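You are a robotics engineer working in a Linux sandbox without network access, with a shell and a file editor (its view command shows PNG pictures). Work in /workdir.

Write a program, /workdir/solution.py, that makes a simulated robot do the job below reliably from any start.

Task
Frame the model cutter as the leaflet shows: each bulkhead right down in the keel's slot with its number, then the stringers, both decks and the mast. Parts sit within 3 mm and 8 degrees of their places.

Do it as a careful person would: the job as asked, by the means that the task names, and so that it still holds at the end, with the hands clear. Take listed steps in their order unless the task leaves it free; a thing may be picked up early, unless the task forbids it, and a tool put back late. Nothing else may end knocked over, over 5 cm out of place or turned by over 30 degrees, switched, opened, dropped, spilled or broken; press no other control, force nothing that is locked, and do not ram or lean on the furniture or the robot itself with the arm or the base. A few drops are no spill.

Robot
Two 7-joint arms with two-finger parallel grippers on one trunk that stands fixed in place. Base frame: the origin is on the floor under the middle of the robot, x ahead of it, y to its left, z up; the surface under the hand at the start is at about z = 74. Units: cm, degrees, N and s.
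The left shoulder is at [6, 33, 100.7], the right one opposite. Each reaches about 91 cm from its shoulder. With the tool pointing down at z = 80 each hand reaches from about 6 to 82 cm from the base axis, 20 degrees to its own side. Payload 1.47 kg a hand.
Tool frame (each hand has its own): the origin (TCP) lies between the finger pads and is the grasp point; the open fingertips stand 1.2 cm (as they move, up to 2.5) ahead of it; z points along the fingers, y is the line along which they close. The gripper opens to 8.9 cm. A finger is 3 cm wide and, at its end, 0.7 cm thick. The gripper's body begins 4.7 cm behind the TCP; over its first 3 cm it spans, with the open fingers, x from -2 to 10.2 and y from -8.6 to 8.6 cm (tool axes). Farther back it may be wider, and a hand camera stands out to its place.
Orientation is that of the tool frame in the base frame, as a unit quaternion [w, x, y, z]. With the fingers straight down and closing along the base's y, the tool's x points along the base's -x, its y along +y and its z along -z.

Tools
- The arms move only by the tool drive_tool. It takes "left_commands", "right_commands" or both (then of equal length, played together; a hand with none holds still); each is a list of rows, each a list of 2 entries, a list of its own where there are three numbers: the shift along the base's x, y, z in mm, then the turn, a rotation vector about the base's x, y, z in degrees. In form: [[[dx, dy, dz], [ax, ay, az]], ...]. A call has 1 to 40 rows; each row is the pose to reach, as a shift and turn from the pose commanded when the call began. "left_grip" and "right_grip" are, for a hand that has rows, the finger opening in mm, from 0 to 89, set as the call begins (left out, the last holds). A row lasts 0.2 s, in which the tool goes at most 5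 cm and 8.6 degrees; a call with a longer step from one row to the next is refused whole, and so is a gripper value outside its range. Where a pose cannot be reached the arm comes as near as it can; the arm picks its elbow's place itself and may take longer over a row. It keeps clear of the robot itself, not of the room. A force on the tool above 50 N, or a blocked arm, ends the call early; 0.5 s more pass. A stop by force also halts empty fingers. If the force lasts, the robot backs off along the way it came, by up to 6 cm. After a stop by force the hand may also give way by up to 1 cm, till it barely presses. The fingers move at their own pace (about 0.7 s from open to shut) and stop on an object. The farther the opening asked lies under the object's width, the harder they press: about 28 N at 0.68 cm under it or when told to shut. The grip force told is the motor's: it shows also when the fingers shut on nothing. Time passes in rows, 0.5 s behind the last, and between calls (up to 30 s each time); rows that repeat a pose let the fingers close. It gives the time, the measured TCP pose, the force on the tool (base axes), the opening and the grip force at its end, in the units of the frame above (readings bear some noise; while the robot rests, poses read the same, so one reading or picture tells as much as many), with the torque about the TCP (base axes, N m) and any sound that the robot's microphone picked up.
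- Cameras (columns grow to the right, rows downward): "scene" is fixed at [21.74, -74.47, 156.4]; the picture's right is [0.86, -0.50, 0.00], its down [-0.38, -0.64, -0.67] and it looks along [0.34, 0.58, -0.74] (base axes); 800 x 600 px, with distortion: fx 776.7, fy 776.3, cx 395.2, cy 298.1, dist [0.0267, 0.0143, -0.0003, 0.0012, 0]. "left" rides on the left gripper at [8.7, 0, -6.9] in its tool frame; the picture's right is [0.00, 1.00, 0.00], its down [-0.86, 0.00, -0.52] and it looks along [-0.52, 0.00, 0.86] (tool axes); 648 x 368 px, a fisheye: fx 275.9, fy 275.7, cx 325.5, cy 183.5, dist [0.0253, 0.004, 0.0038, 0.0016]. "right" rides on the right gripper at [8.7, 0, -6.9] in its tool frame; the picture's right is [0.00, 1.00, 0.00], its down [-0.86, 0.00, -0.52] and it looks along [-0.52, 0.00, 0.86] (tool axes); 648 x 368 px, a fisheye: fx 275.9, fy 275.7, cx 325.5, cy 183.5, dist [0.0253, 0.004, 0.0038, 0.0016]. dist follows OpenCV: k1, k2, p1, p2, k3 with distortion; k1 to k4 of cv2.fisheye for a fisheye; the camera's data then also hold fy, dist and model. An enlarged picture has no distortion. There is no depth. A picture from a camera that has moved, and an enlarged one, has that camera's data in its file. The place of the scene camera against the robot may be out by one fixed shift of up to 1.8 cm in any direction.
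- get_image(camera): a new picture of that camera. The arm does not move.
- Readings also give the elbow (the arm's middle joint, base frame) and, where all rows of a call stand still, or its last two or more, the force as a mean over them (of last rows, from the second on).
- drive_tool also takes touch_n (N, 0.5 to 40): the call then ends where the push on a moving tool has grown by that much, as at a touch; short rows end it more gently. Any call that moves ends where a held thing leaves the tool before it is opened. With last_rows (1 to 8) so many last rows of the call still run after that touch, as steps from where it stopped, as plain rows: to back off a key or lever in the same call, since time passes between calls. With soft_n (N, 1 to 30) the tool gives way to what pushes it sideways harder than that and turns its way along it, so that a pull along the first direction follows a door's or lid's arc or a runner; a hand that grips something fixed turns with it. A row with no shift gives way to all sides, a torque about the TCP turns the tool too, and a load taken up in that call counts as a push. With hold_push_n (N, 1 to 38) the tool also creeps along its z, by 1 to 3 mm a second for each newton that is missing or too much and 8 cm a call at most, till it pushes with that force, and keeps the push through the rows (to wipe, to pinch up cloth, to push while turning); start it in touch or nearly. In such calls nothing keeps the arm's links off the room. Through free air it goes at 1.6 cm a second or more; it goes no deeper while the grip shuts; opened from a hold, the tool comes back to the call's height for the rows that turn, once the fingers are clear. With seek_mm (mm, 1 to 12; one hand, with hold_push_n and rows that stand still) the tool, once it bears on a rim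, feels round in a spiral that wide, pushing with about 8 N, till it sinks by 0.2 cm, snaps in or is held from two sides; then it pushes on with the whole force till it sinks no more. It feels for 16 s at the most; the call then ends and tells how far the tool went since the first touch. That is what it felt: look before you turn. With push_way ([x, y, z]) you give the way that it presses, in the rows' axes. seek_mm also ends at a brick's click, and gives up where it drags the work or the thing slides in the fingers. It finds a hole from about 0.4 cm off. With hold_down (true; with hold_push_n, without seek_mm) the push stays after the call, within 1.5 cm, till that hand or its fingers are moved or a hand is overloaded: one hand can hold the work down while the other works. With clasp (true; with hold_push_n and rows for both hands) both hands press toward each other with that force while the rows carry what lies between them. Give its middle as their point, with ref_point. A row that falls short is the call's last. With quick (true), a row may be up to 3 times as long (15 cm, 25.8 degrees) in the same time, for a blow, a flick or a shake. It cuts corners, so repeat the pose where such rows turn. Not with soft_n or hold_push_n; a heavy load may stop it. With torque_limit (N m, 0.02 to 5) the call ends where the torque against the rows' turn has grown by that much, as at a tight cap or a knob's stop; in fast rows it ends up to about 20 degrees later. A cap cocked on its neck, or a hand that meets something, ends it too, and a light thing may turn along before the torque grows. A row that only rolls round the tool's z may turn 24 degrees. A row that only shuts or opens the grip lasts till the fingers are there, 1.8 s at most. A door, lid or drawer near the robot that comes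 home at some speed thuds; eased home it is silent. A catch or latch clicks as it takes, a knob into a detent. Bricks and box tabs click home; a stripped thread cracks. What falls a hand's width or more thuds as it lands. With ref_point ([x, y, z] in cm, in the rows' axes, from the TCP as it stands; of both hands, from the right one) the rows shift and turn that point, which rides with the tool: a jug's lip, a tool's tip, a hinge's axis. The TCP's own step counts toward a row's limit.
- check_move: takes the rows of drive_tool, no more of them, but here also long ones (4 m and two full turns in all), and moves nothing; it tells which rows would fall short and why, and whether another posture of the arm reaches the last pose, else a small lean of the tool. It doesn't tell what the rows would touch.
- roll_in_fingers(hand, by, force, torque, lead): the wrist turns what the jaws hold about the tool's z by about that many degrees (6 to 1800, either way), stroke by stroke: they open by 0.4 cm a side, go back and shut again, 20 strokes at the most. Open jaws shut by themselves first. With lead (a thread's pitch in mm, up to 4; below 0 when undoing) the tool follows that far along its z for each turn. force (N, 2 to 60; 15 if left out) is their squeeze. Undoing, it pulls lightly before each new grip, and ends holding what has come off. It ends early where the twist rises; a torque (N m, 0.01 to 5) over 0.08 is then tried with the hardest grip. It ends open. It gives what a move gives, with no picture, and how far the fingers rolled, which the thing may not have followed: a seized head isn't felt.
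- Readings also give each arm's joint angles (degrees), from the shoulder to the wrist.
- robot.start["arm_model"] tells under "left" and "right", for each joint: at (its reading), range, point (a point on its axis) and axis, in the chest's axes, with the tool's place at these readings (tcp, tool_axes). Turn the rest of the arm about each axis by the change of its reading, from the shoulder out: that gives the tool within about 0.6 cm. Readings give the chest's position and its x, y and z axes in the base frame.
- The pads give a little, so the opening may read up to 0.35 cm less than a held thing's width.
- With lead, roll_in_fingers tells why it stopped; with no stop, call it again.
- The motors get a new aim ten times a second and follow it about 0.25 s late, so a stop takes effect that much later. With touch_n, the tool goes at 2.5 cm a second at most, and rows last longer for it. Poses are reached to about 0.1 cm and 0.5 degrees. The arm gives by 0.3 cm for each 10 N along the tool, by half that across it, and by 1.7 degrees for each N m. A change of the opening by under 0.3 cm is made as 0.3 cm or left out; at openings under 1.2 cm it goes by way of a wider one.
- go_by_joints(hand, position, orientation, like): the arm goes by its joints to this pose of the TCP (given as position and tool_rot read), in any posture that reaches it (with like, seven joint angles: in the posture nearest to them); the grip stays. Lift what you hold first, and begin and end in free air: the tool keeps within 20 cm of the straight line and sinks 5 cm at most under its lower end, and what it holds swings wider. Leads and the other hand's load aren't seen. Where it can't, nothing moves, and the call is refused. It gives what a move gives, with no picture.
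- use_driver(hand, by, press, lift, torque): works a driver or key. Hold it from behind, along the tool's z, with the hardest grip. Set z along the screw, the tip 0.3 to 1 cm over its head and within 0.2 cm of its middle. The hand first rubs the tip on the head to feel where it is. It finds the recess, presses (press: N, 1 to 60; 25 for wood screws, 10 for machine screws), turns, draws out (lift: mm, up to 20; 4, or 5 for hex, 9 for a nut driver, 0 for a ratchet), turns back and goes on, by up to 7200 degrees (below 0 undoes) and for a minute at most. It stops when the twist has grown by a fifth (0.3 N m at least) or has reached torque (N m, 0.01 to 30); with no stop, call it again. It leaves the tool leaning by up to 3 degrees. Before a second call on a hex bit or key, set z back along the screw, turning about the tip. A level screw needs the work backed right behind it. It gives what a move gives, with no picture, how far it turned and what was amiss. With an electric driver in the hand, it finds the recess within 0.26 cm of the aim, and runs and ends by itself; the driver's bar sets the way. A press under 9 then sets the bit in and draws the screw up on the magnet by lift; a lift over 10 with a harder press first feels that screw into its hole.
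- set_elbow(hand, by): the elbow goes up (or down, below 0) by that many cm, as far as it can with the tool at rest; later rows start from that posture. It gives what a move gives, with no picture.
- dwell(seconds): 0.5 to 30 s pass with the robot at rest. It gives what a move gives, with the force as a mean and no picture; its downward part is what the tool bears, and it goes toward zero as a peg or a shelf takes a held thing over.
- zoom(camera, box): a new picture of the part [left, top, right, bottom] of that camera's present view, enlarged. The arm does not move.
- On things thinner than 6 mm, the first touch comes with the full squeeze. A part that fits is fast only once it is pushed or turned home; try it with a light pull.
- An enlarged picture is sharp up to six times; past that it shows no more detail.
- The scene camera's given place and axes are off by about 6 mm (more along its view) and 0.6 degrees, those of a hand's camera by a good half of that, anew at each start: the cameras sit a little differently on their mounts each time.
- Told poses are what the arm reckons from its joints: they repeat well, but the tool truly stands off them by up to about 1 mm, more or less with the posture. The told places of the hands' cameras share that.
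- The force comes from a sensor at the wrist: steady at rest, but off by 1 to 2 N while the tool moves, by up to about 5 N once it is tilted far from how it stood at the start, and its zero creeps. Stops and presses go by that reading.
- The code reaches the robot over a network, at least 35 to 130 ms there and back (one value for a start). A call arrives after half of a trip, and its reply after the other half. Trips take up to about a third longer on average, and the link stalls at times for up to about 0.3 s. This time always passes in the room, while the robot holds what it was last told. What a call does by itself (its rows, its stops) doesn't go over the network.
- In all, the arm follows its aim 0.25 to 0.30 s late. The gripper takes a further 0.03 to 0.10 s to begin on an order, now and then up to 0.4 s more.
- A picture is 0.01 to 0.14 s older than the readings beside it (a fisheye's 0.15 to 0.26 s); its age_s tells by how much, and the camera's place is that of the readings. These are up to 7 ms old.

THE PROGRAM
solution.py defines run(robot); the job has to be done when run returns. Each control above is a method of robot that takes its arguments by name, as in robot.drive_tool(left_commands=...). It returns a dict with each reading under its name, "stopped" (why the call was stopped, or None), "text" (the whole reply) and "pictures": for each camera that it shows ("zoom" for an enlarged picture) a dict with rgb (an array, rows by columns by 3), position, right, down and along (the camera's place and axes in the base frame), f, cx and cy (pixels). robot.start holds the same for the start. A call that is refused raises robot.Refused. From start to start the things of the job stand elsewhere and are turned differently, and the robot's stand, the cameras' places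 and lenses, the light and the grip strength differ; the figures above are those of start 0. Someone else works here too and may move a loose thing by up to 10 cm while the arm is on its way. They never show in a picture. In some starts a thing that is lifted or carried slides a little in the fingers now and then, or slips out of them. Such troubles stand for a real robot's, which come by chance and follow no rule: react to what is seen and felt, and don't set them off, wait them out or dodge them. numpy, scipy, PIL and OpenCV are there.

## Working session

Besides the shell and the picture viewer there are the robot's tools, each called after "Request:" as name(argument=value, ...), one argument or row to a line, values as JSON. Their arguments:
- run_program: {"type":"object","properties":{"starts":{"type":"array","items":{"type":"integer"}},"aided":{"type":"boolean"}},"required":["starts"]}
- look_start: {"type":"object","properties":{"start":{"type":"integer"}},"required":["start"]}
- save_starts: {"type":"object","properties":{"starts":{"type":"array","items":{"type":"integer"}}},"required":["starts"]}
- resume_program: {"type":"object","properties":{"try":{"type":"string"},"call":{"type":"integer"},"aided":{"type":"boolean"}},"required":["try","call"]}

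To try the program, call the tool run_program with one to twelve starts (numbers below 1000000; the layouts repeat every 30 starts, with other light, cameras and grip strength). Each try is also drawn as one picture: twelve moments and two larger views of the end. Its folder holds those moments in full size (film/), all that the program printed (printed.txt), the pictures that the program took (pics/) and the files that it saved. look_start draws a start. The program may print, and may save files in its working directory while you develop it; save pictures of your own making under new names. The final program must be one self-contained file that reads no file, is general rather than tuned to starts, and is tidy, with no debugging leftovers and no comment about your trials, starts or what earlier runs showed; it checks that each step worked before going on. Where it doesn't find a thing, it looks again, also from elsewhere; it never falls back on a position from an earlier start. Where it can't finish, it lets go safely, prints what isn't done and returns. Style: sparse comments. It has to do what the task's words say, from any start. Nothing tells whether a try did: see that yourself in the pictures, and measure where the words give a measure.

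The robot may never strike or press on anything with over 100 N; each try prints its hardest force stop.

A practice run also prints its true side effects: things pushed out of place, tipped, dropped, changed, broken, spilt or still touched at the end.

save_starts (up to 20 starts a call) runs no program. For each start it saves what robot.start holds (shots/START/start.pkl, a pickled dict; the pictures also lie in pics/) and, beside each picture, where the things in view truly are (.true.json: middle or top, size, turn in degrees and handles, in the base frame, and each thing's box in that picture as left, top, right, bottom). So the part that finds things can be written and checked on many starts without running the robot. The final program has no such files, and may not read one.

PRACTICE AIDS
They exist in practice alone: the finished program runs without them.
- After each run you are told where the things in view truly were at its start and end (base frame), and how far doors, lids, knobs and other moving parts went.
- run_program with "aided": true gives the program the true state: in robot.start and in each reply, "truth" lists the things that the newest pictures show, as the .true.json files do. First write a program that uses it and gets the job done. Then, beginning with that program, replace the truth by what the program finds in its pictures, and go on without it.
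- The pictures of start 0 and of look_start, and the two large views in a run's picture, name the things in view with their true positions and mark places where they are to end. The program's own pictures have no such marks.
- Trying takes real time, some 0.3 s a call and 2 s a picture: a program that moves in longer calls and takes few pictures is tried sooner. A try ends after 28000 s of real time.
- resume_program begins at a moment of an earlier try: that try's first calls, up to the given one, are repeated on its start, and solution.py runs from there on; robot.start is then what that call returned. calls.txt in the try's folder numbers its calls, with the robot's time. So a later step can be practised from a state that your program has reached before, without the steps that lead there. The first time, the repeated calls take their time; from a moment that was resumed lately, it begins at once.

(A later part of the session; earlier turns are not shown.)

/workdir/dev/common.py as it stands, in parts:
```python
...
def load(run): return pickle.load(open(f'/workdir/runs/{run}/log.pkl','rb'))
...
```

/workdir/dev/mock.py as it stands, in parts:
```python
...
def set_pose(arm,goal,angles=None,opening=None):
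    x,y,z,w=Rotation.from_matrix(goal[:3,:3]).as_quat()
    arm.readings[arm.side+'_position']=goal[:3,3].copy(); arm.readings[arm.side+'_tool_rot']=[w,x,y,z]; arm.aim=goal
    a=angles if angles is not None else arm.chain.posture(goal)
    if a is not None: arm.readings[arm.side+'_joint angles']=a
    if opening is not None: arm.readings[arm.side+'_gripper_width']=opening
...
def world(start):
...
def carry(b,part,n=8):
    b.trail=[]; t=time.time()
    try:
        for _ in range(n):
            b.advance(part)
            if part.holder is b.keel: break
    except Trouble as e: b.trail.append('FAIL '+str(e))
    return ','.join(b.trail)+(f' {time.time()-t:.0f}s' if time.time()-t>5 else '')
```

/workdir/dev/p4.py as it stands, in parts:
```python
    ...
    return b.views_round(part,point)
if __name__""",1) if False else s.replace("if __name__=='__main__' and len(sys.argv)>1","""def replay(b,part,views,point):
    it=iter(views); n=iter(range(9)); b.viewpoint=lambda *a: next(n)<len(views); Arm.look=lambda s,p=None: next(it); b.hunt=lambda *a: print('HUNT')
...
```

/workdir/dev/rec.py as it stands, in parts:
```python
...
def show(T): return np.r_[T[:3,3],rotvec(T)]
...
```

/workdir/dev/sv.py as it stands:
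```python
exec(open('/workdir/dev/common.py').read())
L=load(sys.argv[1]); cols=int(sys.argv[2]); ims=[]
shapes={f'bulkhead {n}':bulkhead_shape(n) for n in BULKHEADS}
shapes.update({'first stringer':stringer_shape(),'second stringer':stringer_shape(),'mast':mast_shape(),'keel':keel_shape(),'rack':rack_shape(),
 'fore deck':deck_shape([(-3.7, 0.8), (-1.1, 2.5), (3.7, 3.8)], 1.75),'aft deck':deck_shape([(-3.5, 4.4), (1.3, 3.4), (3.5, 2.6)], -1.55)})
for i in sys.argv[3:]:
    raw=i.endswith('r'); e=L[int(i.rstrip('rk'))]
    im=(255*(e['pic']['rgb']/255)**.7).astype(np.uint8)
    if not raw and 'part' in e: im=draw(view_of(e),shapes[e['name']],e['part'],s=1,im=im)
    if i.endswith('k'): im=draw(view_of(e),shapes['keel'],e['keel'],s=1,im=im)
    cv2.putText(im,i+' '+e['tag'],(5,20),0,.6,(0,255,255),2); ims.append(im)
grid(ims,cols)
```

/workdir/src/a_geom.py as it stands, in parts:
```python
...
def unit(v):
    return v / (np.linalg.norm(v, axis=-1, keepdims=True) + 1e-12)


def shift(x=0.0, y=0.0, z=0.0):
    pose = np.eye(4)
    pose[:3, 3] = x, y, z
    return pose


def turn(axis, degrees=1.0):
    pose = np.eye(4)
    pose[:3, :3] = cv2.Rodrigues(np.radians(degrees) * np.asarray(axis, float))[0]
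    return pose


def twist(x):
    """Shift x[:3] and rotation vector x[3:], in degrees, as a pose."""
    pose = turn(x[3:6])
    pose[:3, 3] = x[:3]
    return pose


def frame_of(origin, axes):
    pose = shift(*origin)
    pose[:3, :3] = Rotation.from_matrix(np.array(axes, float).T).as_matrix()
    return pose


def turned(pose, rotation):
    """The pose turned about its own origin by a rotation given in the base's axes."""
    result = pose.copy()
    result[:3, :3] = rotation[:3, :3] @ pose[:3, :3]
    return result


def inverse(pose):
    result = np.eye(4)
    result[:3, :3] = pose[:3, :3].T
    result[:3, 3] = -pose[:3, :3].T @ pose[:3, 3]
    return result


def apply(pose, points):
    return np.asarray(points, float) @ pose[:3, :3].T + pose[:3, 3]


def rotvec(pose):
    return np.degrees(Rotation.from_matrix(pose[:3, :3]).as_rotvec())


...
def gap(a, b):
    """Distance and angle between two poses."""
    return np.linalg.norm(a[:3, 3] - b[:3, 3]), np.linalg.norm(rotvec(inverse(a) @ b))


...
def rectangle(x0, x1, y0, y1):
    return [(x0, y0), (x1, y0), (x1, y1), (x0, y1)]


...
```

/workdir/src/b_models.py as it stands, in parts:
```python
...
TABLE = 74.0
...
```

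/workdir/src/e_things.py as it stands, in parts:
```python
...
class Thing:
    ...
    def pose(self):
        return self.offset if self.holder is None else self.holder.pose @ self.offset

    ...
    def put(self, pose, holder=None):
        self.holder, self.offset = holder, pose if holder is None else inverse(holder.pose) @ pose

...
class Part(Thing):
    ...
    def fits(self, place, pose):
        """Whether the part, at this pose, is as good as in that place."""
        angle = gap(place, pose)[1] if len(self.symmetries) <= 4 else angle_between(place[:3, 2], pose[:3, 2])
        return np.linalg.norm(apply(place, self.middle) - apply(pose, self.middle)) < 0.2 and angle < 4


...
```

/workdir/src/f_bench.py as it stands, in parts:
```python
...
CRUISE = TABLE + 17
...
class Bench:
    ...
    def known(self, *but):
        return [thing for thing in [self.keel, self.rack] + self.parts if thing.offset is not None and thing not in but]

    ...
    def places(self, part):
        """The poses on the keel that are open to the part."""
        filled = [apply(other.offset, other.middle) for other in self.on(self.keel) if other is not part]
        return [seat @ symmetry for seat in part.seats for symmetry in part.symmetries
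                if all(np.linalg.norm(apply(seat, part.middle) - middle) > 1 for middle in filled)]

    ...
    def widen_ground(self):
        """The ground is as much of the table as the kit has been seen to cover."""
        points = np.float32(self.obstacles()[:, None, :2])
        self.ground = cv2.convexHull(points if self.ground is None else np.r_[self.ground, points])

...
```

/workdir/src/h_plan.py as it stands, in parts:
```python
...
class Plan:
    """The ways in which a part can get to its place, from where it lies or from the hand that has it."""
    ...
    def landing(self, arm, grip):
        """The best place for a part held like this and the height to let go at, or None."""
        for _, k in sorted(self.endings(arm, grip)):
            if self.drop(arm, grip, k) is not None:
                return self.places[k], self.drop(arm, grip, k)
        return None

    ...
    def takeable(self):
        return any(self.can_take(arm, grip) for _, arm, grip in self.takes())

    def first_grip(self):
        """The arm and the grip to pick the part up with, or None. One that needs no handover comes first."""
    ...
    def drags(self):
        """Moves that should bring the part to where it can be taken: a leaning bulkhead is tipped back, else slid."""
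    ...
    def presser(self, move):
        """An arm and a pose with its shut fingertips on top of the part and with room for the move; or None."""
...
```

```bash
cd /workdir; cat src/b_models.py
```

```text
# ---------------------------------------------------------------- the kit

TABLE = 74.0
DECK_LEVEL = 9.2

# Number: width, height and fullness of the section.
BULKHEADS = {1: (4.8, 5.6, 1.3), 2: (7.2, 6.1, 1.55), 3: (9.0, 6.4, 1.9), 4: (10.0, 6.4, 2.3), 5: (10.6, 6.4, 2.5),
             6: (10.3, 6.4, 2.3), 7: (9.6, 6.3, 1.95), 8: (8.4, 6.0, 1.7), 9: (6.6, 5.5, 1.5)}

# Outlines of the numbers on the keel's board, in tenths of a millimetre.
DIGITS = {
    1: "-16,101 -68,69 -74,29 -25,67 -16,63 -17,-77 -21,-84 -71,-81 -71,-111 70,-111 72,-106 75,-81 26,-84 23,-78 "
       "24,103",
    2: "-37,97 -61,78 -70,57 -77,44 -35,43 -21,69 5,72 23,63 29,39 19,18 -62,-59 -74,-83 -77,-111 68,-111 71,-106 "
       "73,-77 -16,-79 -32,-76 -14,-57 42,-10 59,10 67,31 66,64 52,86 30,98 -1,103",
    3: "-15,104 -47,95 -65,77 -76,53 -70,49 -36,47 -27,67 -10,74 7,73 19,65 26,48 22,26 6,15 -25,14 -25,-21 -17,-17 "
       "10,-20 25,-30 31,-45 28,-65 14,-78 -7,-81 -27,-74 -41,-49 -65,-52 -86,-48 -65,-87 -47,-102 -22,-110 11,-111 "
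       "47,-101 69,-73 69,-33 51,-11 23,-3 60,21 66,55 58,79 40,95 17,103",
    4: "16,65 16,46 16,-36 11,-38 -54,-39 -48,-33 | 12,102 6,99 -82,-36 -83,-60 -78,-67 13,-66 17,-71 15,-110 "
       "21,-110 56,-113 52,-64 85,-70 83,-36 54,-40 54,98 49,102",
    5: "-62,102 -69,-17 -32,-15 -12,0 15,-1 33,-20 35,-50 26,-71 5,-81 -23,-76 -36,-54 -80,-56 -68,-77 -54,-96 "
       "-29,-109 9,-111 40,-103 61,-86 74,-62 75,-17 61,11 36,28 -2,32 -31,13 -26,69 -21,74 63,73 63,78 67,102",
    6: "-4,-3 21,-9 33,-34 29,-63 17,-76 5,-80 -10,-79 -25,-68 -33,-41 -28,-15 | 11,103 -26,98 -53,77 -69,41 -74,-3 "
       "-71,-45 -59,-79 -37,-102 -8,-111 24,-109 47,-98 63,-79 72,-48 68,-11 47,15 21,24 -8,23 -36,2 -38,11 -28,52 "
       "-12,70 13,71 30,52 69,55 57,76 42,93",
    7: "64,102 -62,102 -75,107 -72,74 -73,69 13,69 35,72 -27,-31 -44,-107 -39,-111 -5,-111 0,-107 4,-70 21,-15 70,69 "
       "72,104",
    8: "-11,-13 16,-15 32,-31 32,-66 16,-84 -16,-84 -32,-68 -35,-37 -26,-22 | -16,75 10,76 27,63 28,28 12,13 -13,14 "
       "-28,28 -29,59 | -14,103 -49,91 -67,69 -70,43 -63,21 -36,0 -64,-18 -74,-40 -74,-64 -66,-84 -49,-100 -20,-110 "
       "20,-110 53,-98 72,-72 72,-32 56,-10 33,-3 65,25 68,59 56,83 33,99",
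    9: "-6,72 17,67 32,37 27,5 2,-8 -21,-2 -33,20 -32,51 -21,66 | -15,102 -43,93 -62,76 -72,53 -72,10 -56,-20 "
       "-30,-35 7,-34 40,-6 29,-51 21,-69 4,-80 -20,-79 -34,-58 -70,-62 -65,-77 -47,-101 -21,-110 8,-111 38,-100 "
       "61,-70 71,-28 70,32 61,64 46,87 21,100",
}


def slot_of(number):
    return 4.0 * number - 20


def cut(middle, width, mouth, floor):
    """A chamfered slot in an outline that runs to the right."""
    left, right, throat = middle - width / 2, middle + width / 2, mouth - 0.225
    return [(left - 0.15, mouth), (left, throat), (left, floor), (right, floor), (right, throat), (right + 0.15, mouth)]


def keel_shape():
    """x runs from the bow to the stern; the origin is under the middle of the board."""
    bow = [(-15.5, 1.6), (-17.25, 2.0), (-19.0, 3.2), (-20.2, 5.6), (-20.7, 9.2), (-19.0, 9.2), (-17.6, 7.0)]
    slots = [corner for number in BULKHEADS for corner in cut(slot_of(number), 0.536, 7.0, 5.0)]
    stern = [(17.6, 7.0), (18.6, 9.2), (20.0, 9.2), (20.0, 8.0), (18.5, 1.6)]
    shape = Shape().prism(bow + slots + stern, -0.25, 0.25, "xz")
    shape.prism(rectangle(-21.5, 21.5, -6.79, 6.79), 0, 1.48, rims=(1,), sides=0)
    shape.block(rectangle(-15.2, 18.2, -1.2, 1.2), 1.4, 2.4)
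    shape.prism(rectangle(-2.8, -1.2, -0.8, 0.8), 7.0, 8.6).mark(circle(-2, 0, 0.45), shift(z=8.6))
    for number, text in DIGITS.items():
        for loop in text.split("|"):
            outline = np.array([pair.split(",") for pair in loop.split()], float) / 100
            shape.mark(outline, shift(slot_of(number), -5.2, 1.62))
    return shape


def bulkhead_shape(number):
    """The origin is the middle of the top edge; y is across the faces."""
    width, height, fullness = BULKHEADS[number]
    angles = np.linspace(0, np.pi / 2, 9)
    side = zip(0.8 + (width / 2 - 0.8) * np.cos(angles) ** (2 / fullness), -height * np.sin(angles) ** (2 / fullness))
    notch = cut(2.8, 0.87, 0, -0.7) if 3 <= number <= 7 else []
    slot = [(0.418, -height), (0.268, 0.225 - height), (0.268, -4.2)]
    shape = Shape(0.15).prism(mirrored(notch + list(side) + slot), -0.25, 0.25, "xz", sides=3)
    if number in (2, 8):
        shape.prism(rectangle(-0.9, 0.9, -0.25, 0.25), 0, 0.4, rims=())
        shape.mark(rectangle(-0.8, 0.8, -0.15, 0.15), shift(z=0.6))
    return shape


def rack_shape():
    shape = Shape(0.3, mahogany=True)
    shape.prism(rectangle(-17.49, 17.49, -6.18, 6.18), 0, 0.74, rims=(1,), sides=0)
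    for row, side in itertools.product((-4.8, 0, 4.8), (-1, 1)):
        shape.prism(rectangle(-17, 17, row + 0.33 * side, row + 0.9 * side), 0.7, 2.26, rims=(1,), sides=0)
    shape.prism(rectangle(17.5, 20.4, 3.4, 6.2), 0, 0.74, rims=(1,), sides=0)
    return shape.prism(circle(19, 4.8, 0.9), 0.7, 3.4, rims=(1,))


def rack_seams():
    """The rack's fainter edges: round its base and along the feet of its rails."""
    shape = Shape(0.3).mark(rectangle(-17.49, 17.49, -6.18, 6.18), shift(z=0.02))
    for row, side in itertools.product((-4.8, 0, 4.8), (-1, 1)):
        shape.mark(rectangle(-17.02, 17.02, row + 0.31 * side, row + 0.92 * side), shift(z=0.76))
    return shape


def stringer_shape():
    return Shape(0.35, 10, mahogany=True).prism(rectangle(-9.5, 9.5, -0.4, 0.4), 0, 1.4)


def deck_shape(half_outline, house):
    """x points to the stern; the origin is in the underside."""
    outline = half_outline + [(x, -y) for x, y in reversed(half_outline)]
    shape = Shape(0.15).prism(outline, 0, 0.3, rims=(1,), sides=0).mark(outline, turn(X, 180))
    shape.prism(rectangle(house - 1.85, house + 1.85, -1.4, 1.4), 0.3, 1.8)
    for x, y in itertools.product(house + vec(-0.925, 0, 0.925), (-0.6, 0.6)):
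        shape.mark(rectangle(x - 0.25, x + 0.25, y - 0.4, y + 0.4), shift(z=1.82))
    return shape


def mast_shape():
    """The origin is the middle of the foot."""
    shape = Shape(0.3).prism(circle(0, 0, 0.4, 24), 0, 11.6, rims=(-1,))
    return shape.block(circle(0, 0, 0.35), 11.6, 13).prism(circle(0, 0, 0.31, 24), 13, 15, rims=(1,))
```

```bash
cd /workdir; python -c "import mujoco" 2>&1; python -c "import numba" 2>&1; which gcc cc g++; cat src/a_geom.py | sed -n 1,255p; cat dev/t.py
```

```text
Traceback (most recent call last):
  File "<string>", line 1, in <module>
    import numba
ModuleNotFoundError: No module named 'numba'
"""Frames the model cutter: nine bulkheads, two stringers, both decks and the mast.

Every part has an edge model that is fitted to the hand cameras' pictures. Units: cm, degrees, N.
"""
import contextlib
import functools
import itertools

import cv2
import numpy as np
from scipy.optimize import least_squares, linear_sum_assignment
from scipy.spatial import cKDTree
from scipy.spatial.transform import Rotation

X, Y, Z = np.eye(3)


# ---------------------------------------------------------------- rigid motions

def first_item(pair):
    return pair[0]


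def vec(*values):
    return np.array(values, float)


def unit(v):
    return v / (np.linalg.norm(v, axis=-1, keepdims=True) + 1e-12)


def shift(x=0.0, y=0.0, z=0.0):
    pose = np.eye(4)
    pose[:3, 3] = x, y, z
    return pose


def turn(axis, degrees=1.0):
    pose = np.eye(4)
    pose[:3, :3] = cv2.Rodrigues(np.radians(degrees) * np.asarray(axis, float))[0]
    return pose


def twist(x):
    """Shift x[:3] and rotation vector x[3:], in degrees, as a pose."""
    pose = turn(x[3:6])
    pose[:3, 3] = x[:3]
    return pose


def frame_of(origin, axes):
    pose = shift(*origin)
    pose[:3, :3] = Rotation.from_matrix(np.array(axes, float).T).as_matrix()
    return pose


def turned(pose, rotation):
    """The pose turned about its own origin by a rotation given in the base's axes."""
    result = pose.copy()
    result[:3, :3] = rotation[:3, :3] @ pose[:3, :3]
    return result


def inverse(pose):
    result = np.eye(4)
    result[:3, :3] = pose[:3, :3].T
    result[:3, 3] = -pose[:3, :3].T @ pose[:3, 3]
    return result


def apply(pose, points):
    return np.asarray(points, float) @ pose[:3, :3].T + pose[:3, 3]


def rotvec(pose):
    return np.degrees(Rotation.from_matrix(pose[:3, :3]).as_rotvec())


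def flat(x, y, z, yaw):
    return shift(x, y, z) @ turn(Z, yaw)


def heading(direction):
    return float(np.degrees(np.arctan2(direction[1], direction[0])))


def wrap(degrees):
    return (degrees + 180) % 360 - 180


def angle_between(a, b):
    return float(np.degrees(np.arccos(np.clip(unit(a) @ unit(b), -1, 1))))


def swivel(a, b):
    """The least rotation that turns one direction into another."""
    return turn(unit(np.cross(a, b)), angle_between(a, b))


def about(point, rotation):
    return shift(*point) @ rotation @ shift(*-np.asarray(point))


def overlay(points, targets):
    """The level motion that lays points of the plane onto their targets."""
    a, b = (np.array(group) @ (1, 1j) for group in (points, targets))
    spin = np.exp(1j * np.angle(np.vdot(a - a.mean(), b - b.mean())))
    move = b.mean() - spin * a.mean()
    return flat(move.real, move.imag, 0, np.degrees(np.angle(spin)))


def gap(a, b):
    """Distance and angle between two poses."""
    return np.linalg.norm(a[:3, 3] - b[:3, 3]), np.linalg.norm(rotvec(inverse(a) @ b))


# ---------------------------------------------------------------- edge models

PLANES = {"xy": np.eye(4), "xz": turn(X, 90), "yz": turn(Z, 90) @ turn(X, 90)}


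def rectangle(x0, x1, y0, y1):
    return [(x0, y0), (x1, y0), (x1, y1), (x0, y1)]


def circle(x, y, radius, corners=16):
    angles = np.arange(corners) * 2 * np.pi / corners
    return np.c_[x + radius * np.cos(angles), y + radius * np.sin(angles)]


def mirrored(half):
    return list(half) + [(-x, y) for x, y in reversed(list(half))]


def anticlockwise(outline):
    a = np.array(outline, float)
    b = np.roll(a, -1, axis=0)
    return a if np.sum(a[:, 0] * b[:, 1] - a[:, 1] * b[:, 0]) > 0 else a[::-1]


class Shape:
    """Prisms that hide things, and points along the edges that show in pictures.

    A row of `edges` holds a point, the edge's direction and the normals of its two faces.
    """

    def __init__(self, spacing=0.2, least=1, mahogany=False):
        self.spacing, self.least, self.mahogany = spacing, least, mahogany
        self.edges = np.zeros((0, 4, 3))
        self.solids = []

    def _edge(self, a, b, first, second, weight=1):
        count = max(self.least, round(weight * np.linalg.norm(b - a) / self.spacing))
        rows = np.empty((count, 4, 3))
        rows[:, 0] = a + (np.arange(count)[:, None] + 0.5) / count * (b - a)
        rows[:, 1:] = unit(b - a), first, second
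        return rows

    def _take(self, rows, pose):
        rows = rows @ pose[:3, :3].T
        rows[:, 0] += pose[:3, 3]
        self.edges = np.concatenate([self.edges, rows])

    def prism(self, outline, low, high, plane="xy", rims=(-1, 1), sides=1):
        outline = anticlockwise(outline)
        self.solids.append((PLANES[plane], outline, low, high))
        a = np.c_[outline, np.zeros(len(outline))]
        b = np.roll(a, -1, axis=0)
        out = np.cross(unit(b - a), Z)
        rows = [np.zeros((0, 4, 3))]
        for k in range(len(a)):
            for side in rims:
                level = Z * (high if side > 0 else low)
                rows.append(self._edge(a[k] + level, b[k] + level, side * Z, out[k]))
            if sides:
                rows.append(self._edge(a[k] + Z * low, a[k] + Z * high, out[k - 1], out[k], sides))
        self._take(np.concatenate(rows), PLANES[plane])
        return self

    def block(self, outline, low, high, plane="xy"):
        return self.prism(outline, low, high, plane, rims=(), sides=0)

    def mark(self, outline, pose):
        """An outline drawn on the face whose frame is `pose`."""
        a = np.c_[outline, np.zeros(len(outline))]
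        self._take(np.concatenate([self._edge(p, q, Z, Z) for p, q in zip(a, np.roll(a, -1, axis=0))]), pose)
        return self

    def add(self, other, pose=np.eye(4), edges=True):
        self.solids += [(pose @ frame, outline, low, high) for frame, outline, low, high in other.solids]
        if edges:
            self._take(other.edges, pose)
        return self

    def across(self, axis):
        """The shape with only those edges that run across the axis."""
        shape = Shape().add(self)
        shape.edges = self.edges[np.abs(self.edges[:, 1] @ axis) < 0.5]
        return shape

    def corners(self):
        return np.concatenate([apply(frame, np.c_[outline, np.full(len(outline), level)])
                               for frame, outline, low, high in self.solids for level in (low, high)])

    def surface(self, spacing=0.45):
        """Points all over the solids."""
        points = []
        for frame, outline, low, high in self.solids:
            rim = np.concatenate([np.linspace(a, b, int(np.linalg.norm(b - a) / spacing) + 1, endpoint=False)
                                  for a, b in zip(outline, np.roll(outline, -1, axis=0))])
            grid = itertools.product(*[np.arange(a, b, spacing) for a, b in zip(outline.min(0), outline.max(0))])
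            face = [point for point in grid if cv2.pointPolygonTest(np.float32(outline), point, False) > 0]
            layers = [(rim, z) for z in np.linspace(low, high, int((high - low) / spacing) + 2)]
            points += [apply(frame, np.c_[layer, np.full(len(layer), z)])
                       for layer, z in layers + [(face, low), (face, high)] if len(layer)]
        return np.concatenate(points)

    def hides(self, points, eye):
        """Which points cannot be seen from the eye."""
        hidden = np.zeros(len(points), bool)
        for frame, outline, low, high in self.solids:
            back = inverse(frame)
            start = apply(back, points)
            ray = apply(back, eye) - start + 1e-9
            t0 = (np.r_[outline.min(0), low] - start) / ray
            t1 = (np.r_[outline.max(0), high] - start) / ray
            enter = np.maximum(np.minimum(t0, t1).max(1), 0)
            leave = np.minimum(np.maximum(t0, t1).min(1), 1)
            near = np.flatnonzero((enter < leave) & ~hidden)
            if not len(near):
                continue
            a = (start[near] + (enter[near, None] + 1e-6) * ray[near])[:, None, :2]
            d = ((leave - enter)[near, None] * ray[near])[:, None, :2]
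            side, to = np.roll(outline, -1, axis=0) - outline, outline - a
            det = d[..., 0] * side[:, 1] - d[..., 1] * side[:, 0] + 1e-15
            along = (to[..., 0] * side[:, 1] - to[..., 1] * side[:, 0]) / det
            across = (to[..., 0] * d[..., 1] - to[..., 1] * d[..., 0]) / det
            crossed = (across >= 0) & (across < 1) & (along > 0)
            hidden[near] = (crossed.sum(1) % 2 == 1) | (crossed & (along < 1)).any(1)
        return hidden

    def seen(self, eye):
        """The rows of `edges` that show from the eye."""
        edges = self.edges
        ray = unit(eye - edges[:, 0])
        first, second = (ray * edges[:, 2]).sum(1), (ray * edges[:, 3]).sum(1)
        bend = (edges[:, 2] * edges[:, 3]).sum(1)
        rim = first * second <= 0
        crease = (np.minimum(first, second) > 0.13) & ((bend < 0.85) | (bend > 0.99999))
        edges = edges[(rim | crease) & (np.abs((ray * edges[:, 1]).sum(1)) < 0.95)]
        return edges[~self.hides(lifted(edges), eye)]


def lifted(edges):
    return edges[:, 0] + 0.01 * (edges[:, 2] + edges[:, 3])
exec(open('/workdir/dev/mock.py').read())
for s in map(int,sys.argv[1:]):
    try: b=world(s)
    except IndexError: print(s,'no truth'); continue
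    print(s,' '.join(carry(b,p) for p in b.parts),flush=True)which: no gcc in (/usr/local/sbin:/usr/local/bin:/usr/sbin:/usr/bin:/sbin:/bin)
which: no cc in (/usr/local/sbin:/usr/local/bin:/usr/sbin:/usr/bin:/sbin:/bin)
which: no g++ in (/usr/local/sbin:/usr/local/bin:/usr/sbin:/usr/bin:/sbin:/bin)
```

```bash
cd /workdir; python -c "import mujoco; print(mujoco.__version__)"; python --version; cat dev/common.py
```

```text
3.10.0
Python 3.13.15
import pickle,sys,os,time,glob
for f in sorted(glob.glob('/workdir/src/[a-z]_*.py')): exec(compile(open(f).read(),f,'exec'))
np.set_printoptions(precision=3,suppress=True,linewidth=170)
def load(run): return pickle.load(open(f'/workdir/runs/{run}/log.pkl','rb'))
def draw(view,shape,pose,others=None,s=1.5,im=None,crop=None):
    if im is None: im=cv2.resize((255*(view.rgb/255)**.7).astype(np.uint8),None,fx=s,fy=s,interpolation=cv2.INTER_CUBIC)
    e,uv,n=view.trace(shape,pose,others); off,w=view.snap(uv,n,2)
    for p,o,ww in zip(uv,off,w):
        c=(0,255,0) if abs(o)<1 and ww>.3 else (255,0,0)
        cv2.circle(im,tuple((((p+.5)*s-.5)*16).astype(int)),12,c,-1,cv2.LINE_AA,4)
    return im
def grid(ims,cols,f='/workdir/dev/m.png',maxw=2000):
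    h=max(i.shape[0] for i in ims);w=max(i.shape[1] for i in ims);rows=-(-len(ims)//cols)
    W=np.zeros((h*rows,w*cols,3),np.uint8)
    for k,i in enumerate(ims): W[k//cols*h:k//cols*h+i.shape[0],k%cols*w:k%cols*w+i.shape[1]]=i
    if W.shape[1]>maxw: W=cv2.resize(W,None,fx=maxw/W.shape[1],fy=maxw/W.shape[1],interpolation=cv2.INTER_AREA)
    cv2.imwrite(f,W[...,::-1])
def ortho(view,frame,ra,rb,s=60):
    ga=np.arange(ra[0],ra[1],1/s); gb=np.arange(rb[1],rb[0],-1/s)
    P=np.stack(np.broadcast_arrays(ga[None],gb[:,None],0.),-1)
    uv=view.project(apply(frame,P)).astype(np.float32)
    return cv2.remap(view.rgb,uv,None,cv2.INTER_CUBIC),view.covers(uv,1)
def ruled(im,ra,rb,s,step=1.):
    im=(255*(np.clip(im,0,255)/255.)**.7).astype(np.uint8); ov=im.copy()
    for x in np.arange(np.ceil(ra[0]),ra[1],step):
        a=int(round((x-ra[0])*s)); cv2.line(ov,(a,0),(a,im.shape[0]),(0,255,255),1)
        for i in (im,ov): cv2.putText(i,f'{x:g}',(a+2,12),0,.4,(255,255,0))
    for y in np.arange(np.ceil(rb[0]),rb[1],step):
        a=int(round((rb[1]-y)*s)); cv2.line(ov,(0,a),(im.shape[1],a),(0,255,255),1)
        for i in (im,ov): cv2.putText(i,f'{y:g}',(2,a-2),0,.4,(255,255,0))
    return cv2.addWeighted(im,.7,ov,.3,0)
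def shape_fit(views,poses,build,q,keys,reach=2,rounds=2,verbose=True):
    """Refines the parameters of a shape, the views and poses held fixed."""
    q=dict(q)
    for _ in range(rounds):
        s=build(q); counts=[]
        orig=Shape._edge
        def rec(self,a,b,f,g,w=1):
            r=orig(self,a,b,f,g,w); counts.append(len(r)); return r
        Shape._edge=rec; s=build(q); Shape._edge=orig
        def again(qq):
            it=iter(counts)
            def fixed(self,a,b,f,g,w=1):
                n=next(it); rows=np.empty((n,4,3)); rows[:,0]=a+(np.arange(n)[:,None]+.5)/n*(b-a); rows[:,1:]=unit(b-a),f,g; return rows
            Shape._edge=fixed; r=build(qq); Shape._edge=orig; return r.edges[:,0]
        P0=s.edges[:,0]; D=np.stack([(again({**q,k:q[k]+1e-3})-P0)/1e-3 for k in keys],-1)
        idx={tuple(r.ravel().round(6)):i for i,r in enumerate(s.edges)}
        F=[]
        for v,T in zip(views,poses):
            e,uv,n=v.trace(s,T); off,w=v.snap(uv,n,reach)
            F.append((np.array([idx[tuple(r.ravel().round(6))] for r in e],int),n,(uv*n).sum(1)+off,w))
        def res(x):
            P=P0+D@x
            return np.concatenate([(v.project(apply(T,P[i]))*n).sum(1)-t for v,T,(i,n,t,w) in zip(views,poses,F)]),np.concatenate([f[3] for f in F])
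        x=solve(res,np.zeros(len(keys)),np.full(len(keys),.3),reach/2)
        for k,d in zip(keys,x): q[k]+=d
    if verbose: print({k:round(float(q[k]),3) for k in keys})
    return q
def calib(views,shape,pose,mount,reaches=(12,8,4,2),prior=None):
    prior=vec(2,2,.01,.01,.01,3, .5,.5,.5,.6,.6,.6) if prior is None else prior
    x=np.zeros(12); m0=mount.copy()
    for reach in reaches:
        mount[:]=m0@twist(x[6:]); F=[pairs(v,shape,pose@twist(x[:6]),None,reach) for v in views]
        def res(x):
            mount[:]=m0@twist(x[6:]); T=pose@twist(x[:6])
            return np.concatenate([(v.project(apply(T,p))*n).sum(1)-t for v,(p,n,t,w) in zip(views,F)]),np.concatenate([f[3] for f in F])
        x=solve(res,x,prior,reach/2)
    mount[:]=m0@twist(x[6:])
    return pose@twist(x[:6])
def show(T): return np.r_[T[:3,3],rotvec(T)]
import json
def truth(s):
    T={}
    for c in ('scene','left','right'):
        for t in json.load(open(f'/workdir/shots/{s%30}/pics/000_{c}.true.json'))['things']: T[(t['name'],tuple(t['centre']))]=t
    return list(T.values())
def fingers_of(e):
    f=Shape()
    for low,high in hand_boxes(e['opening'])[2:]: f.block(rectangle(low[0]-.1,high[0]+.1,low[1]-.06,high[1]+.06),low[2],high[2]+.1)
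    return Shape().add(f,e['tool'])
def view_of(e): return View(e['pic'],e.get('told',camera_frame(e['pic'])),e['mount'],fingers_of(e))
```

```bash
cd /workdir; cat > dev/phys.py <<'E'
# my own rough physics model of the kit, to draw plausible resting poses of dropped parts
import mujoco
def hulls(thing):
    out=[]
    for k,(frame,outline,low,high) in enumerate(thing.shape.solids):
        outs=[outline]
        if thing.name=='keel' and k==0:
            outs=[np.array(o) for o in (rectangle(-17.6,17.6,1.6,7),[(-15.5,1.6),(-17.25,2),(-19,3.2),(-20.2,5.6),(-20.7,9.2),(-19,9.2),(-17.6,7)],[(17.6,1.6),(17.6,7),(18.6,9.2),(20,9.2),(20,8),(18.5,1.6)])]
        for o in outs: out.append(np.concatenate([apply(frame,np.c_[o,np.full(len(o),z)]) for z in (low,high)]))
    return out
def quat(T): x,y,z,w=Rotation.from_matrix(T[:3,:3]).as_quat(); return np.array([w,x,y,z])
def fmt(a): return ' '.join(f'{v:.6f}' for v in np.ravel(a))
def model(b,part,extra='',mu=.5):
    A=[];W=[];P=[]
    for t in b.known(part)+[part]:
        for h in hulls(t):
            n=f'm{len(A)}'; A.append(f'<mesh name="{n}" vertex="{fmt((h if t is part else apply(t.pose,h))/100)}"/>')
            (P if t is part else W).append(f'<geom type="mesh" mesh="{n}" density="600"/>')
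    return mujoco.MjModel.from_xml_string(f'<mujoco><option timestep="0.0005" cone="elliptic" impratio="5"/><default><geom friction="{mu}" solref="0.002 1" solimp=".98 .995 .0003"/></default><asset>{"".join(A)}</asset><worldbody><geom type="plane" size="3 3 1" pos="0 0 {TABLE/100}"/>{"".join(W)}<body><freejoint/>{"".join(P)}</body>{extra}</worldbody></mujoco>')
def pose_of(d): w,x,y,z=d.qpos[3:7]; return frame_of(d.qpos[:3]*100,Rotation.from_quat([x,y,z,w]).as_matrix().T)
def fall(m,pose,v=np.zeros(6),T=1.5):
    d=mujoco.MjData(m); d.qpos[:3]=pose[:3,3]/100; d.qpos[3:7]=quat(pose); d.qvel[:6]=v
    mujoco.mj_step(m,d,int(T/.0005)); return pose_of(d)
def staged(start,k):
    b=world(start)
    for p in b.parts[:k]: p.put(b.keel.pose@b.places(p)[0],b.keel)
    return b
E
cat > dev/gen.py <<'E'
exec(open('/workdir/dev/mock.py').read()); exec(open('/workdir/dev/phys.py').read())
rng=np.random.default_rng(1); D=[]
for start in range(30):
    for k in range(14):
        b=staged(start,k); part=b.parts[k]; m=model(b,part); a=part.pose
        z=min((b.keel.pose@p for p in b.places(part)),key=lambda p:gap(p,a)[1])
        for mode in ('lift','way','way','hover')[:4]:
            s={'lift':0,'way':rng.uniform(0,1),'hover':1}[mode]
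            g=turned(a,turn(s*rotvec(z@inverse(a)))); g[:3,3]=a[:3,3]+s*(z-a)[:3,3]; low=apply(g,part.corners)[:,2].min()
            top=CRUISE-low; up=top if mode=='way' else rng.uniform(2,top) if mode=='lift' else rng.uniform(min(8,top),top)
            g=shift(*rng.normal(0,.15,2),up)@g@twist(np.r_[0,0,0,rng.normal(0,2,3)])
            v=np.r_[unit((z-a)[:3,3]*(1,1,0))*rng.uniform(0,.2)*(mode=='way'),rng.normal(0,1,3)]
            D.append((start,k,mode,fall(m,g,v)))
pickle.dump(D,open('/workdir/dev/drops.pkl','wb')); print(len(D))
E
time timeout 560 python dev/gen.py
```

```text
real	9m20.013s
user	9m19.765s
sys	0m0.322s
```

```bash
cd /workdir; cat > dev/tt.py <<'E'
exec(open('/workdir/dev/mock.py').read()); exec(open('/workdir/dev/phys.py').read())
t=time.time(); b=staged(7,7); print(time.time()-t); part=b.parts[7]; t=time.time(); m=model(b,part); print(time.time()-t)
for i in range(3):
    t=time.time(); p=fall(m,shift(4*i,0,15)@part.pose); print(time.time()-t,show(p))
E
python dev/tt.py
```

```text
5.151048421859741
0.008217811584472656
0.017830610275268555 [ 34.688 -32.596  80.74    0.      0.    -91.   ]
0.020076274871826172 [ 38.678 -32.596  82.26    0.072  -0.073 -91.   ]
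0.017398834228515625 [ 42.688 -32.596  80.74    0.      0.    -91.   ]
```

```bash
cd /workdir; python - <<'E'
s=open('dev/phys.py').read()
s=s[:s.index('def staged')]+'''_W={}
def staged(start,k):
    if start not in _W:
        _W.clear(); b=world(start); _W[start]=b,[(t,t.holder,t.offset) for t in b.known()],b.ground,[(a,a.pose,a.opening) for a in b.arms]
    b,S,b.ground,A=_W[start]
    for t,t.holder,t.offset in S: t.attempts=0
    for a,p,o in A: set_pose(a,p,opening=o)
    for p in b.parts[:k]: p.put(b.keel.pose@b.places(p)[0],b.keel)
    return b
'''
open('dev/phys.py','w').write(s)
E
time timeout 560 python dev/gen.py
```

```text
1680
real	3m28.244s
user	3m28.083s
sys	0m0.288s
```

```bash
cd /workdir; cat > dev/cov.py <<'E'
# usage: cov.py half  -> which dropped poses can be taken at all
exec(open('/workdir/dev/mock.py').read()); exec(open('/workdir/dev/phys.py').read())
D=pickle.load(open('/workdir/dev/drops.pkl','rb')); half=int(sys.argv[1]); R={}
only=pickle.load(open('/workdir/dev/hard.pkl','rb')) if len(sys.argv)>2 else range(len(D))
def setup(i):
    start,k,mode,pose=D[i]; b=staged(start,k); part=b.parts[k]; part.put(pose); b.widen_ground(); return b,part
def judge(b,part):
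    if any(part.fits(b.keel.pose@p,part.pose) for p in b.places(part)): return 'seated'
    if Plan(b,part).takeable(): return 'take'
    if part in b.bulkheads:
        for o in b.bulkheads:
            if o.holder is b.rack and Plan(b,o).takeable():
                pl=Plan(b,o); way=pl.first_grip()
                if way and pl.landing(*way): o.put(b.keel.pose@o.seats[0],b.keel)
        if Plan(b,part).takeable(): return 'later'
    loose=[o for o in b.known(part) if o in b.parts and o.holder is not b.keel]
    for o in loose:
        if Plan(b,part,without=o).takeable() and Plan(b,o).takeable(): return 'unblock '+o.name
    plan=Plan(b,part); n=0
    for move in itertools.islice(plan.drags(),12):
        n+=1
        if plan.presser(move): return 'drag'
    return 'NONE' if not n else 'NONE-press'
if __name__=='__main__':
  for i in only:
    if D[i][0]%2!=half: continue
    t=time.time(); b,part=setup(i); R[i]=judge(b,part)
    print(i,D[i][:3],R[i],f'{time.time()-t:.0f}s',flush=True)
E
export OMP_NUM_THREADS=1 OPENBLAS_NUM_THREADS=1; (nohup python dev/cov.py 0 > dev/o0.txt 2>&1 &); (nohup python dev/cov.py 1 > dev/o1.txt 2>&1 &); sleep 240; wc -l dev/o0.txt dev/o1.txt; grep -hv " take \| seated " dev/o0.txt dev/o1.txt | head -50
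```

```text
  35 dev/o0.txt
  16 dev/o1.txt
  51 total
1 (0, 0, 'way') later 4s
2 (0, 0, 'way') later 7s
9 (0, 2, 'way') later 7s
10 (0, 2, 'way') later 7s
11 (0, 2, 'hover') NONE 6s
12 (0, 3, 'lift') drag 69s
15 (0, 3, 'hover') NONE 7s
21 (0, 5, 'way') later 4s
24 (0, 6, 'lift') NONE 4s
27 (0, 6, 'hover') drag 32s
30 (0, 7, 'way') drag 18s
57 (1, 0, 'way') later 7s
60 (1, 1, 'lift') later 12s
61 (1, 1, 'way') later 11s
64 (1, 2, 'lift') later 5s
65 (1, 2, 'way') NONE 9s
66 (1, 2, 'way') NONE 5s
67 (1, 2, 'hover') NONE-press 10s
68 (1, 3, 'lift') drag 35s
71 (1, 3, 'hover') NONE 89s
```

```bash
cd /workdir; grep -n -B3 -A6 "keel was not" runs/027_start46/notes.txt | cut -c1-190 | head -70
```

```text
233-[114 1060] held aft deck 0.87 [-0.02 0.01 0.01 0.05 0.1 -0.08]
234-[114 1060]   keel 0.53 [0.04 0.01 0.01 -0.02 -0.02 -0.01]
235-[116 1070]  spot keel 0.36122838 0.81 [51.74 -16.63 74.06 0.06 -0 -87.67]
236:[116 1070] TROUBLE the keel was not where it had been
237-[117 1081] held aft deck 0.97 [-0.06 0.02 0.05 0.07 -0.02 -0.07]
238-[117 1081]   keel 0.95 [0.05 -0.02 -0.01 0.03 0.02 -0.23]
239-[118 1085] held aft deck 0.86 [-0.02 0.01 0.01 0 0.12 -0.02]
240-[118 1085]   keel 0.50 [-0 -0.02 0.02 -0.03 -0.02 -0.03]
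241-[120 1096]  spot keel 0.3708539 0.82 [51.71 -16.61 74.08 0.05 0.02 -87.67]
242:[120 1096] TROUBLE the keel was not where it had been
243-[121 1106] held aft deck 0.92 [-0.02 0.01 0.01 0 0.11 -0.05]
244-[121 1106]   keel 0.96 [0.06 0.01 -0.01 0.03 0.02 -0.18]
245-[122 1110] held aft deck 0.88 [-0.03 0.01 0.01 0.02 0.1 -0.04]
246-[122 1110]   keel 0.47 [0.18 -0.03 0.02 -0.03 -0.02 -0.04]
247-[124 1121]  spot keel 0.36445078 0.83 [51.72 -16.61 74.09 0.08 0.01 -87.65]
248:[124 1121] TROUBLE the keel was not where it had been
249-[124 1131] detour the robot refused a move: it found no way there; nothing moved
250-[125 1161] SEATED fore deck 0.95 [-0.01 0.02 0.01 -0.06 0.09 -0.03]
251-[126 1166] SEATED first stringer 0.84 [-0.02 0.01 -0 0.06 0.04 -0.12]
252-[126 1166] SEATED second stringer 0.79 [-0.02 0.03 0 0.02 0.19 0.18]
253-[129 1186]   stand keel 0.98 270 [0.17 -0.29 -0.01 0.02 -0.01 -0.21]
254-[129 1186]   stand rack 1.00 448 [-0.06 -0.28 0.02 -0.01 0.02 -0.45]
```

```bash
cd /workdir; sed -n 222,290p runs/027_start46/notes.txt | cut -c1-170; python dev/sv.py 027_start46 3 114k 118k 117k
```

```text
[107 988] locate aft deck 0.98 [0 0 0.02 -0.03 0.02 0.02]
[107 997] grasp False 0.30 0.28 [-0.02 -0.03 -0.14 -0.11 -0.04 -0.04] [-1.3 0 0.9]
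[107 1001] PASS aft deck 0.80 2.80 [-2.56 0 3.32 0 156 0] [44.1 3.52 96.25 -23.86 -25.87 -69.11]
[108 1008] held aft deck 0.95 [-0.01 -0.01 0.02 0.03 -0.34 0.06]
[109 1013] locate aft deck 0.96 [-0 -0.04 -0.01 0.08 0.15 0.33]
[109 1023] grasp False 2.80 2.80 [-0.04 0.05 -0.09 -0.08 0.08 -0.14] [-0.9 1.4 -1.5]
[110 1039] held aft deck 0.96 [-0.01 0.03 -0.02 -0.01 0.06 -0.03]
[110 1039]   keel 0.97 [-0.08 0.07 -0.04 -0.02 0.03 -0.06]
[112 1046] measure aft deck 0.97 0.85 [0.08 -0.07 0.02 -0.03 -0.02 0.29] (0.90 235) (0.96 228) [0.03 0.01 -0.05 -0.16 0.08 0.1]
[113 1056] held aft deck 0.94 [-0.02 0.02 0.01 0.05 0.07 -0.1]
[113 1056]   keel 0.97 [0.01 -0 0.01 0.01 -0.01 0.04]
[114 1060] held aft deck 0.87 [-0.02 0.01 0.01 0.05 0.1 -0.08]
[114 1060]   keel 0.53 [0.04 0.01 0.01 -0.02 -0.02 -0.01]
[116 1070]  spot keel 0.36122838 0.81 [51.74 -16.63 74.06 0.06 -0 -87.67]
[116 1070] TROUBLE the keel was not where it had been
[117 1081] held aft deck 0.97 [-0.06 0.02 0.05 0.07 -0.02 -0.07]
[117 1081]   keel 0.95 [0.05 -0.02 -0.01 0.03 0.02 -0.23]
[118 1085] held aft deck 0.86 [-0.02 0.01 0.01 0 0.12 -0.02]
[118 1085]   keel 0.50 [-0 -0.02 0.02 -0.03 -0.02 -0.03]
[120 1096]  spot keel 0.3708539 0.82 [51.71 -16.61 74.08 0.05 0.02 -87.67]
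[120 1096] TROUBLE the keel was not where it had been
[121 1106] held aft deck 0.92 [-0.02 0.01 0.01 0 0.11 -0.05]
[121 1106]   keel 0.96 [0.06 0.01 -0.01 0.03 0.02 -0.18]
[122 1110] held aft deck 0.88 [-0.03 0.01 0.01 0.02 0.1 -0.04]
[122 1110]   keel 0.47 [0.18 -0.03 0.02 -0.03 -0.02 -0.04]
[124 1121]  spot keel 0.36445078 0.83 [51.72 -16.61 74.09 0.08 0.01 -87.65]
[124 1121] TROUBLE the keel was not where it had been
[124 1131] detour the robot refused a move: it found no way there; nothing moved
[125 1161] SEATED fore deck 0.95 [-0.01 0.02 0.01 -0.06 0.09 -0.03]
[126 1166] SEATED first stringer 0.84 [-0.02 0.01 -0 0.06 0.04 -0.12]
[126 1166] SEATED second stringer 0.79 [-0.02 0.03 0 0.02 0.19 0.18]
[129 1186]   stand keel 0.98 270 [0.17 -0.29 -0.01 0.02 -0.01 -0.21]
[129 1186]   stand rack 1.00 448 [-0.06 -0.28 0.02 -0.01 0.02 -0.45]
[129 1186]   identify aft deck 1 0 False
[129 1186]   identify aft deck 37 0.98 [35.52 16.13 73.98 0.08 0.2 -0.12]
[129 1186] PICK aft deck right 0.00 2.80 [-1.55 0 2.93 0 180 0] 0.00
[130 1222] locate aft deck 0.95 [0.08 -0.02 -0.01 0.01 0 0.27]
[130 1232] grasp False 2.80 2.80 [0.01 -0.04 -0.05 0.1 0.12 0.08] [-0.8 -0.1 0.4]
[131 1240] held aft deck 0.86 [-0 -0.01 -0.04 0.04 0.01 -0.07]
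[131 1240]   keel 0.98 [0.13 -0.07 -0.01 0.02 -0 0.04]
[131 1248] short None [1.18 3.53 -1.37 0.16 -0.04 -0.21] [66.6 23.9 3.2 81.4 -29.8 59.1 -93.9]
[133 1248] measure aft deck 0.97 0.88 [-0.1 0.02 0.02 0.02 0 -0.44] (0.91 279) (0.85 123) [-0.04 -0.01 -0.02 0.08 0.28 -0.43]
[134 1262] held aft deck 0.82 [0.03 -0.01 -0.01 -0.1 -0.24 0.2]
[134 1262]   keel 0.96 [-0.03 0.03 0.01 0.01 -0.01 0.02]
[135 1266] held aft deck 0.85 [0.04 -0.01 -0.01 -0.11 -0.24 0.24]
[135 1266]   keel 1.00 [0 -0.03 0.01 -0.01 -0.01 0.08]
[135 1271]   push [0 0] 0.00 [0.01 0.01 -0.03 0.1 -0.05 -0.18] [-0.6 -0.2 0.5] True
[136 1276] SEATED aft deck 0.99 [-0.03 0.02 0.01 0.04 0.06 -0.25]
[137 1281] SEATED fore deck 0.96 [-0 0.02 0.01 -0.07 0.08 -0.02]
[138 1285] SEATED first stringer 0.90 [-0.04 0.03 -0.03 0.18 0.13 -0.08]
[138 1285] SEATED second stringer 0.79 [-0.02 0.03 0 0.02 0.18 0.19]
[139 1291] SEATED aft deck 0.95 [-0.03 0.01 -0 -0.07 0.12 -0.21]
[139 1291] PICK mast right 0.00 0.80 [0 0 11.78 0 180 0] 0.02
[140 1296] locate mast 0.89 [0.04 0.3 0 0.06 0.04 -2.83]
[140 1296]   rack 0.78 [-0.01 0.22 0.02 0.06 0.02 0.25]
[140 1304] grasp False 0.80 0.80 [0.01 -0.01 -0.11 -0.13 -0.05 0.02] [-0.6 0 0.3]
[141 1313] held mast 0.87 [-0 -0.02 -0.04 -0.14 0.15 -0]
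[141 1313]   keel 0.92 [0.02 0.02 -0.01 -0 0.02 -0.09]
[142 1317] held mast 0.84 [-0.01 -0.02 -0.05 -0.17 -0.12 -0]
[142 1317]   keel 0.90 [0.01 0.01 0.01 -0.01 0.02 -0.02]
[142 1324]   push [0 0] 0.00 [0.17 0.04 0.04 -0.1 -0.12 0.03] [-0.5 0.1 0.9] True
[143 1329] SEATED mast 0.90 [-0 -0.01 -0 0.1 -0.03 -0]
[144 1334] SEATED fore deck 0.96 [-0 0.02 0.01 -0.07 0.08 -0.01]
[145 1337] SEATED first stringer 0.81 [-0.02 0.01 -0.01 0.05 0.15 -0.07]
[145 1337] SEATED second stringer 0.83 [-0.02 0.03 0 0.02 0.17 0.18]
[145 1337] SEATED mast 0.91 [0.15 -0.1 0.3 0.04 -0.05 -0]
[146 1342] SEATED aft deck 0.95 [-0.03 0.01 -0 -0.07 0.11 -0.2]
[147 1350] SEATED mast 0.76 [-0.01 -0.01 -0 0.05 -0.04 -0]
```

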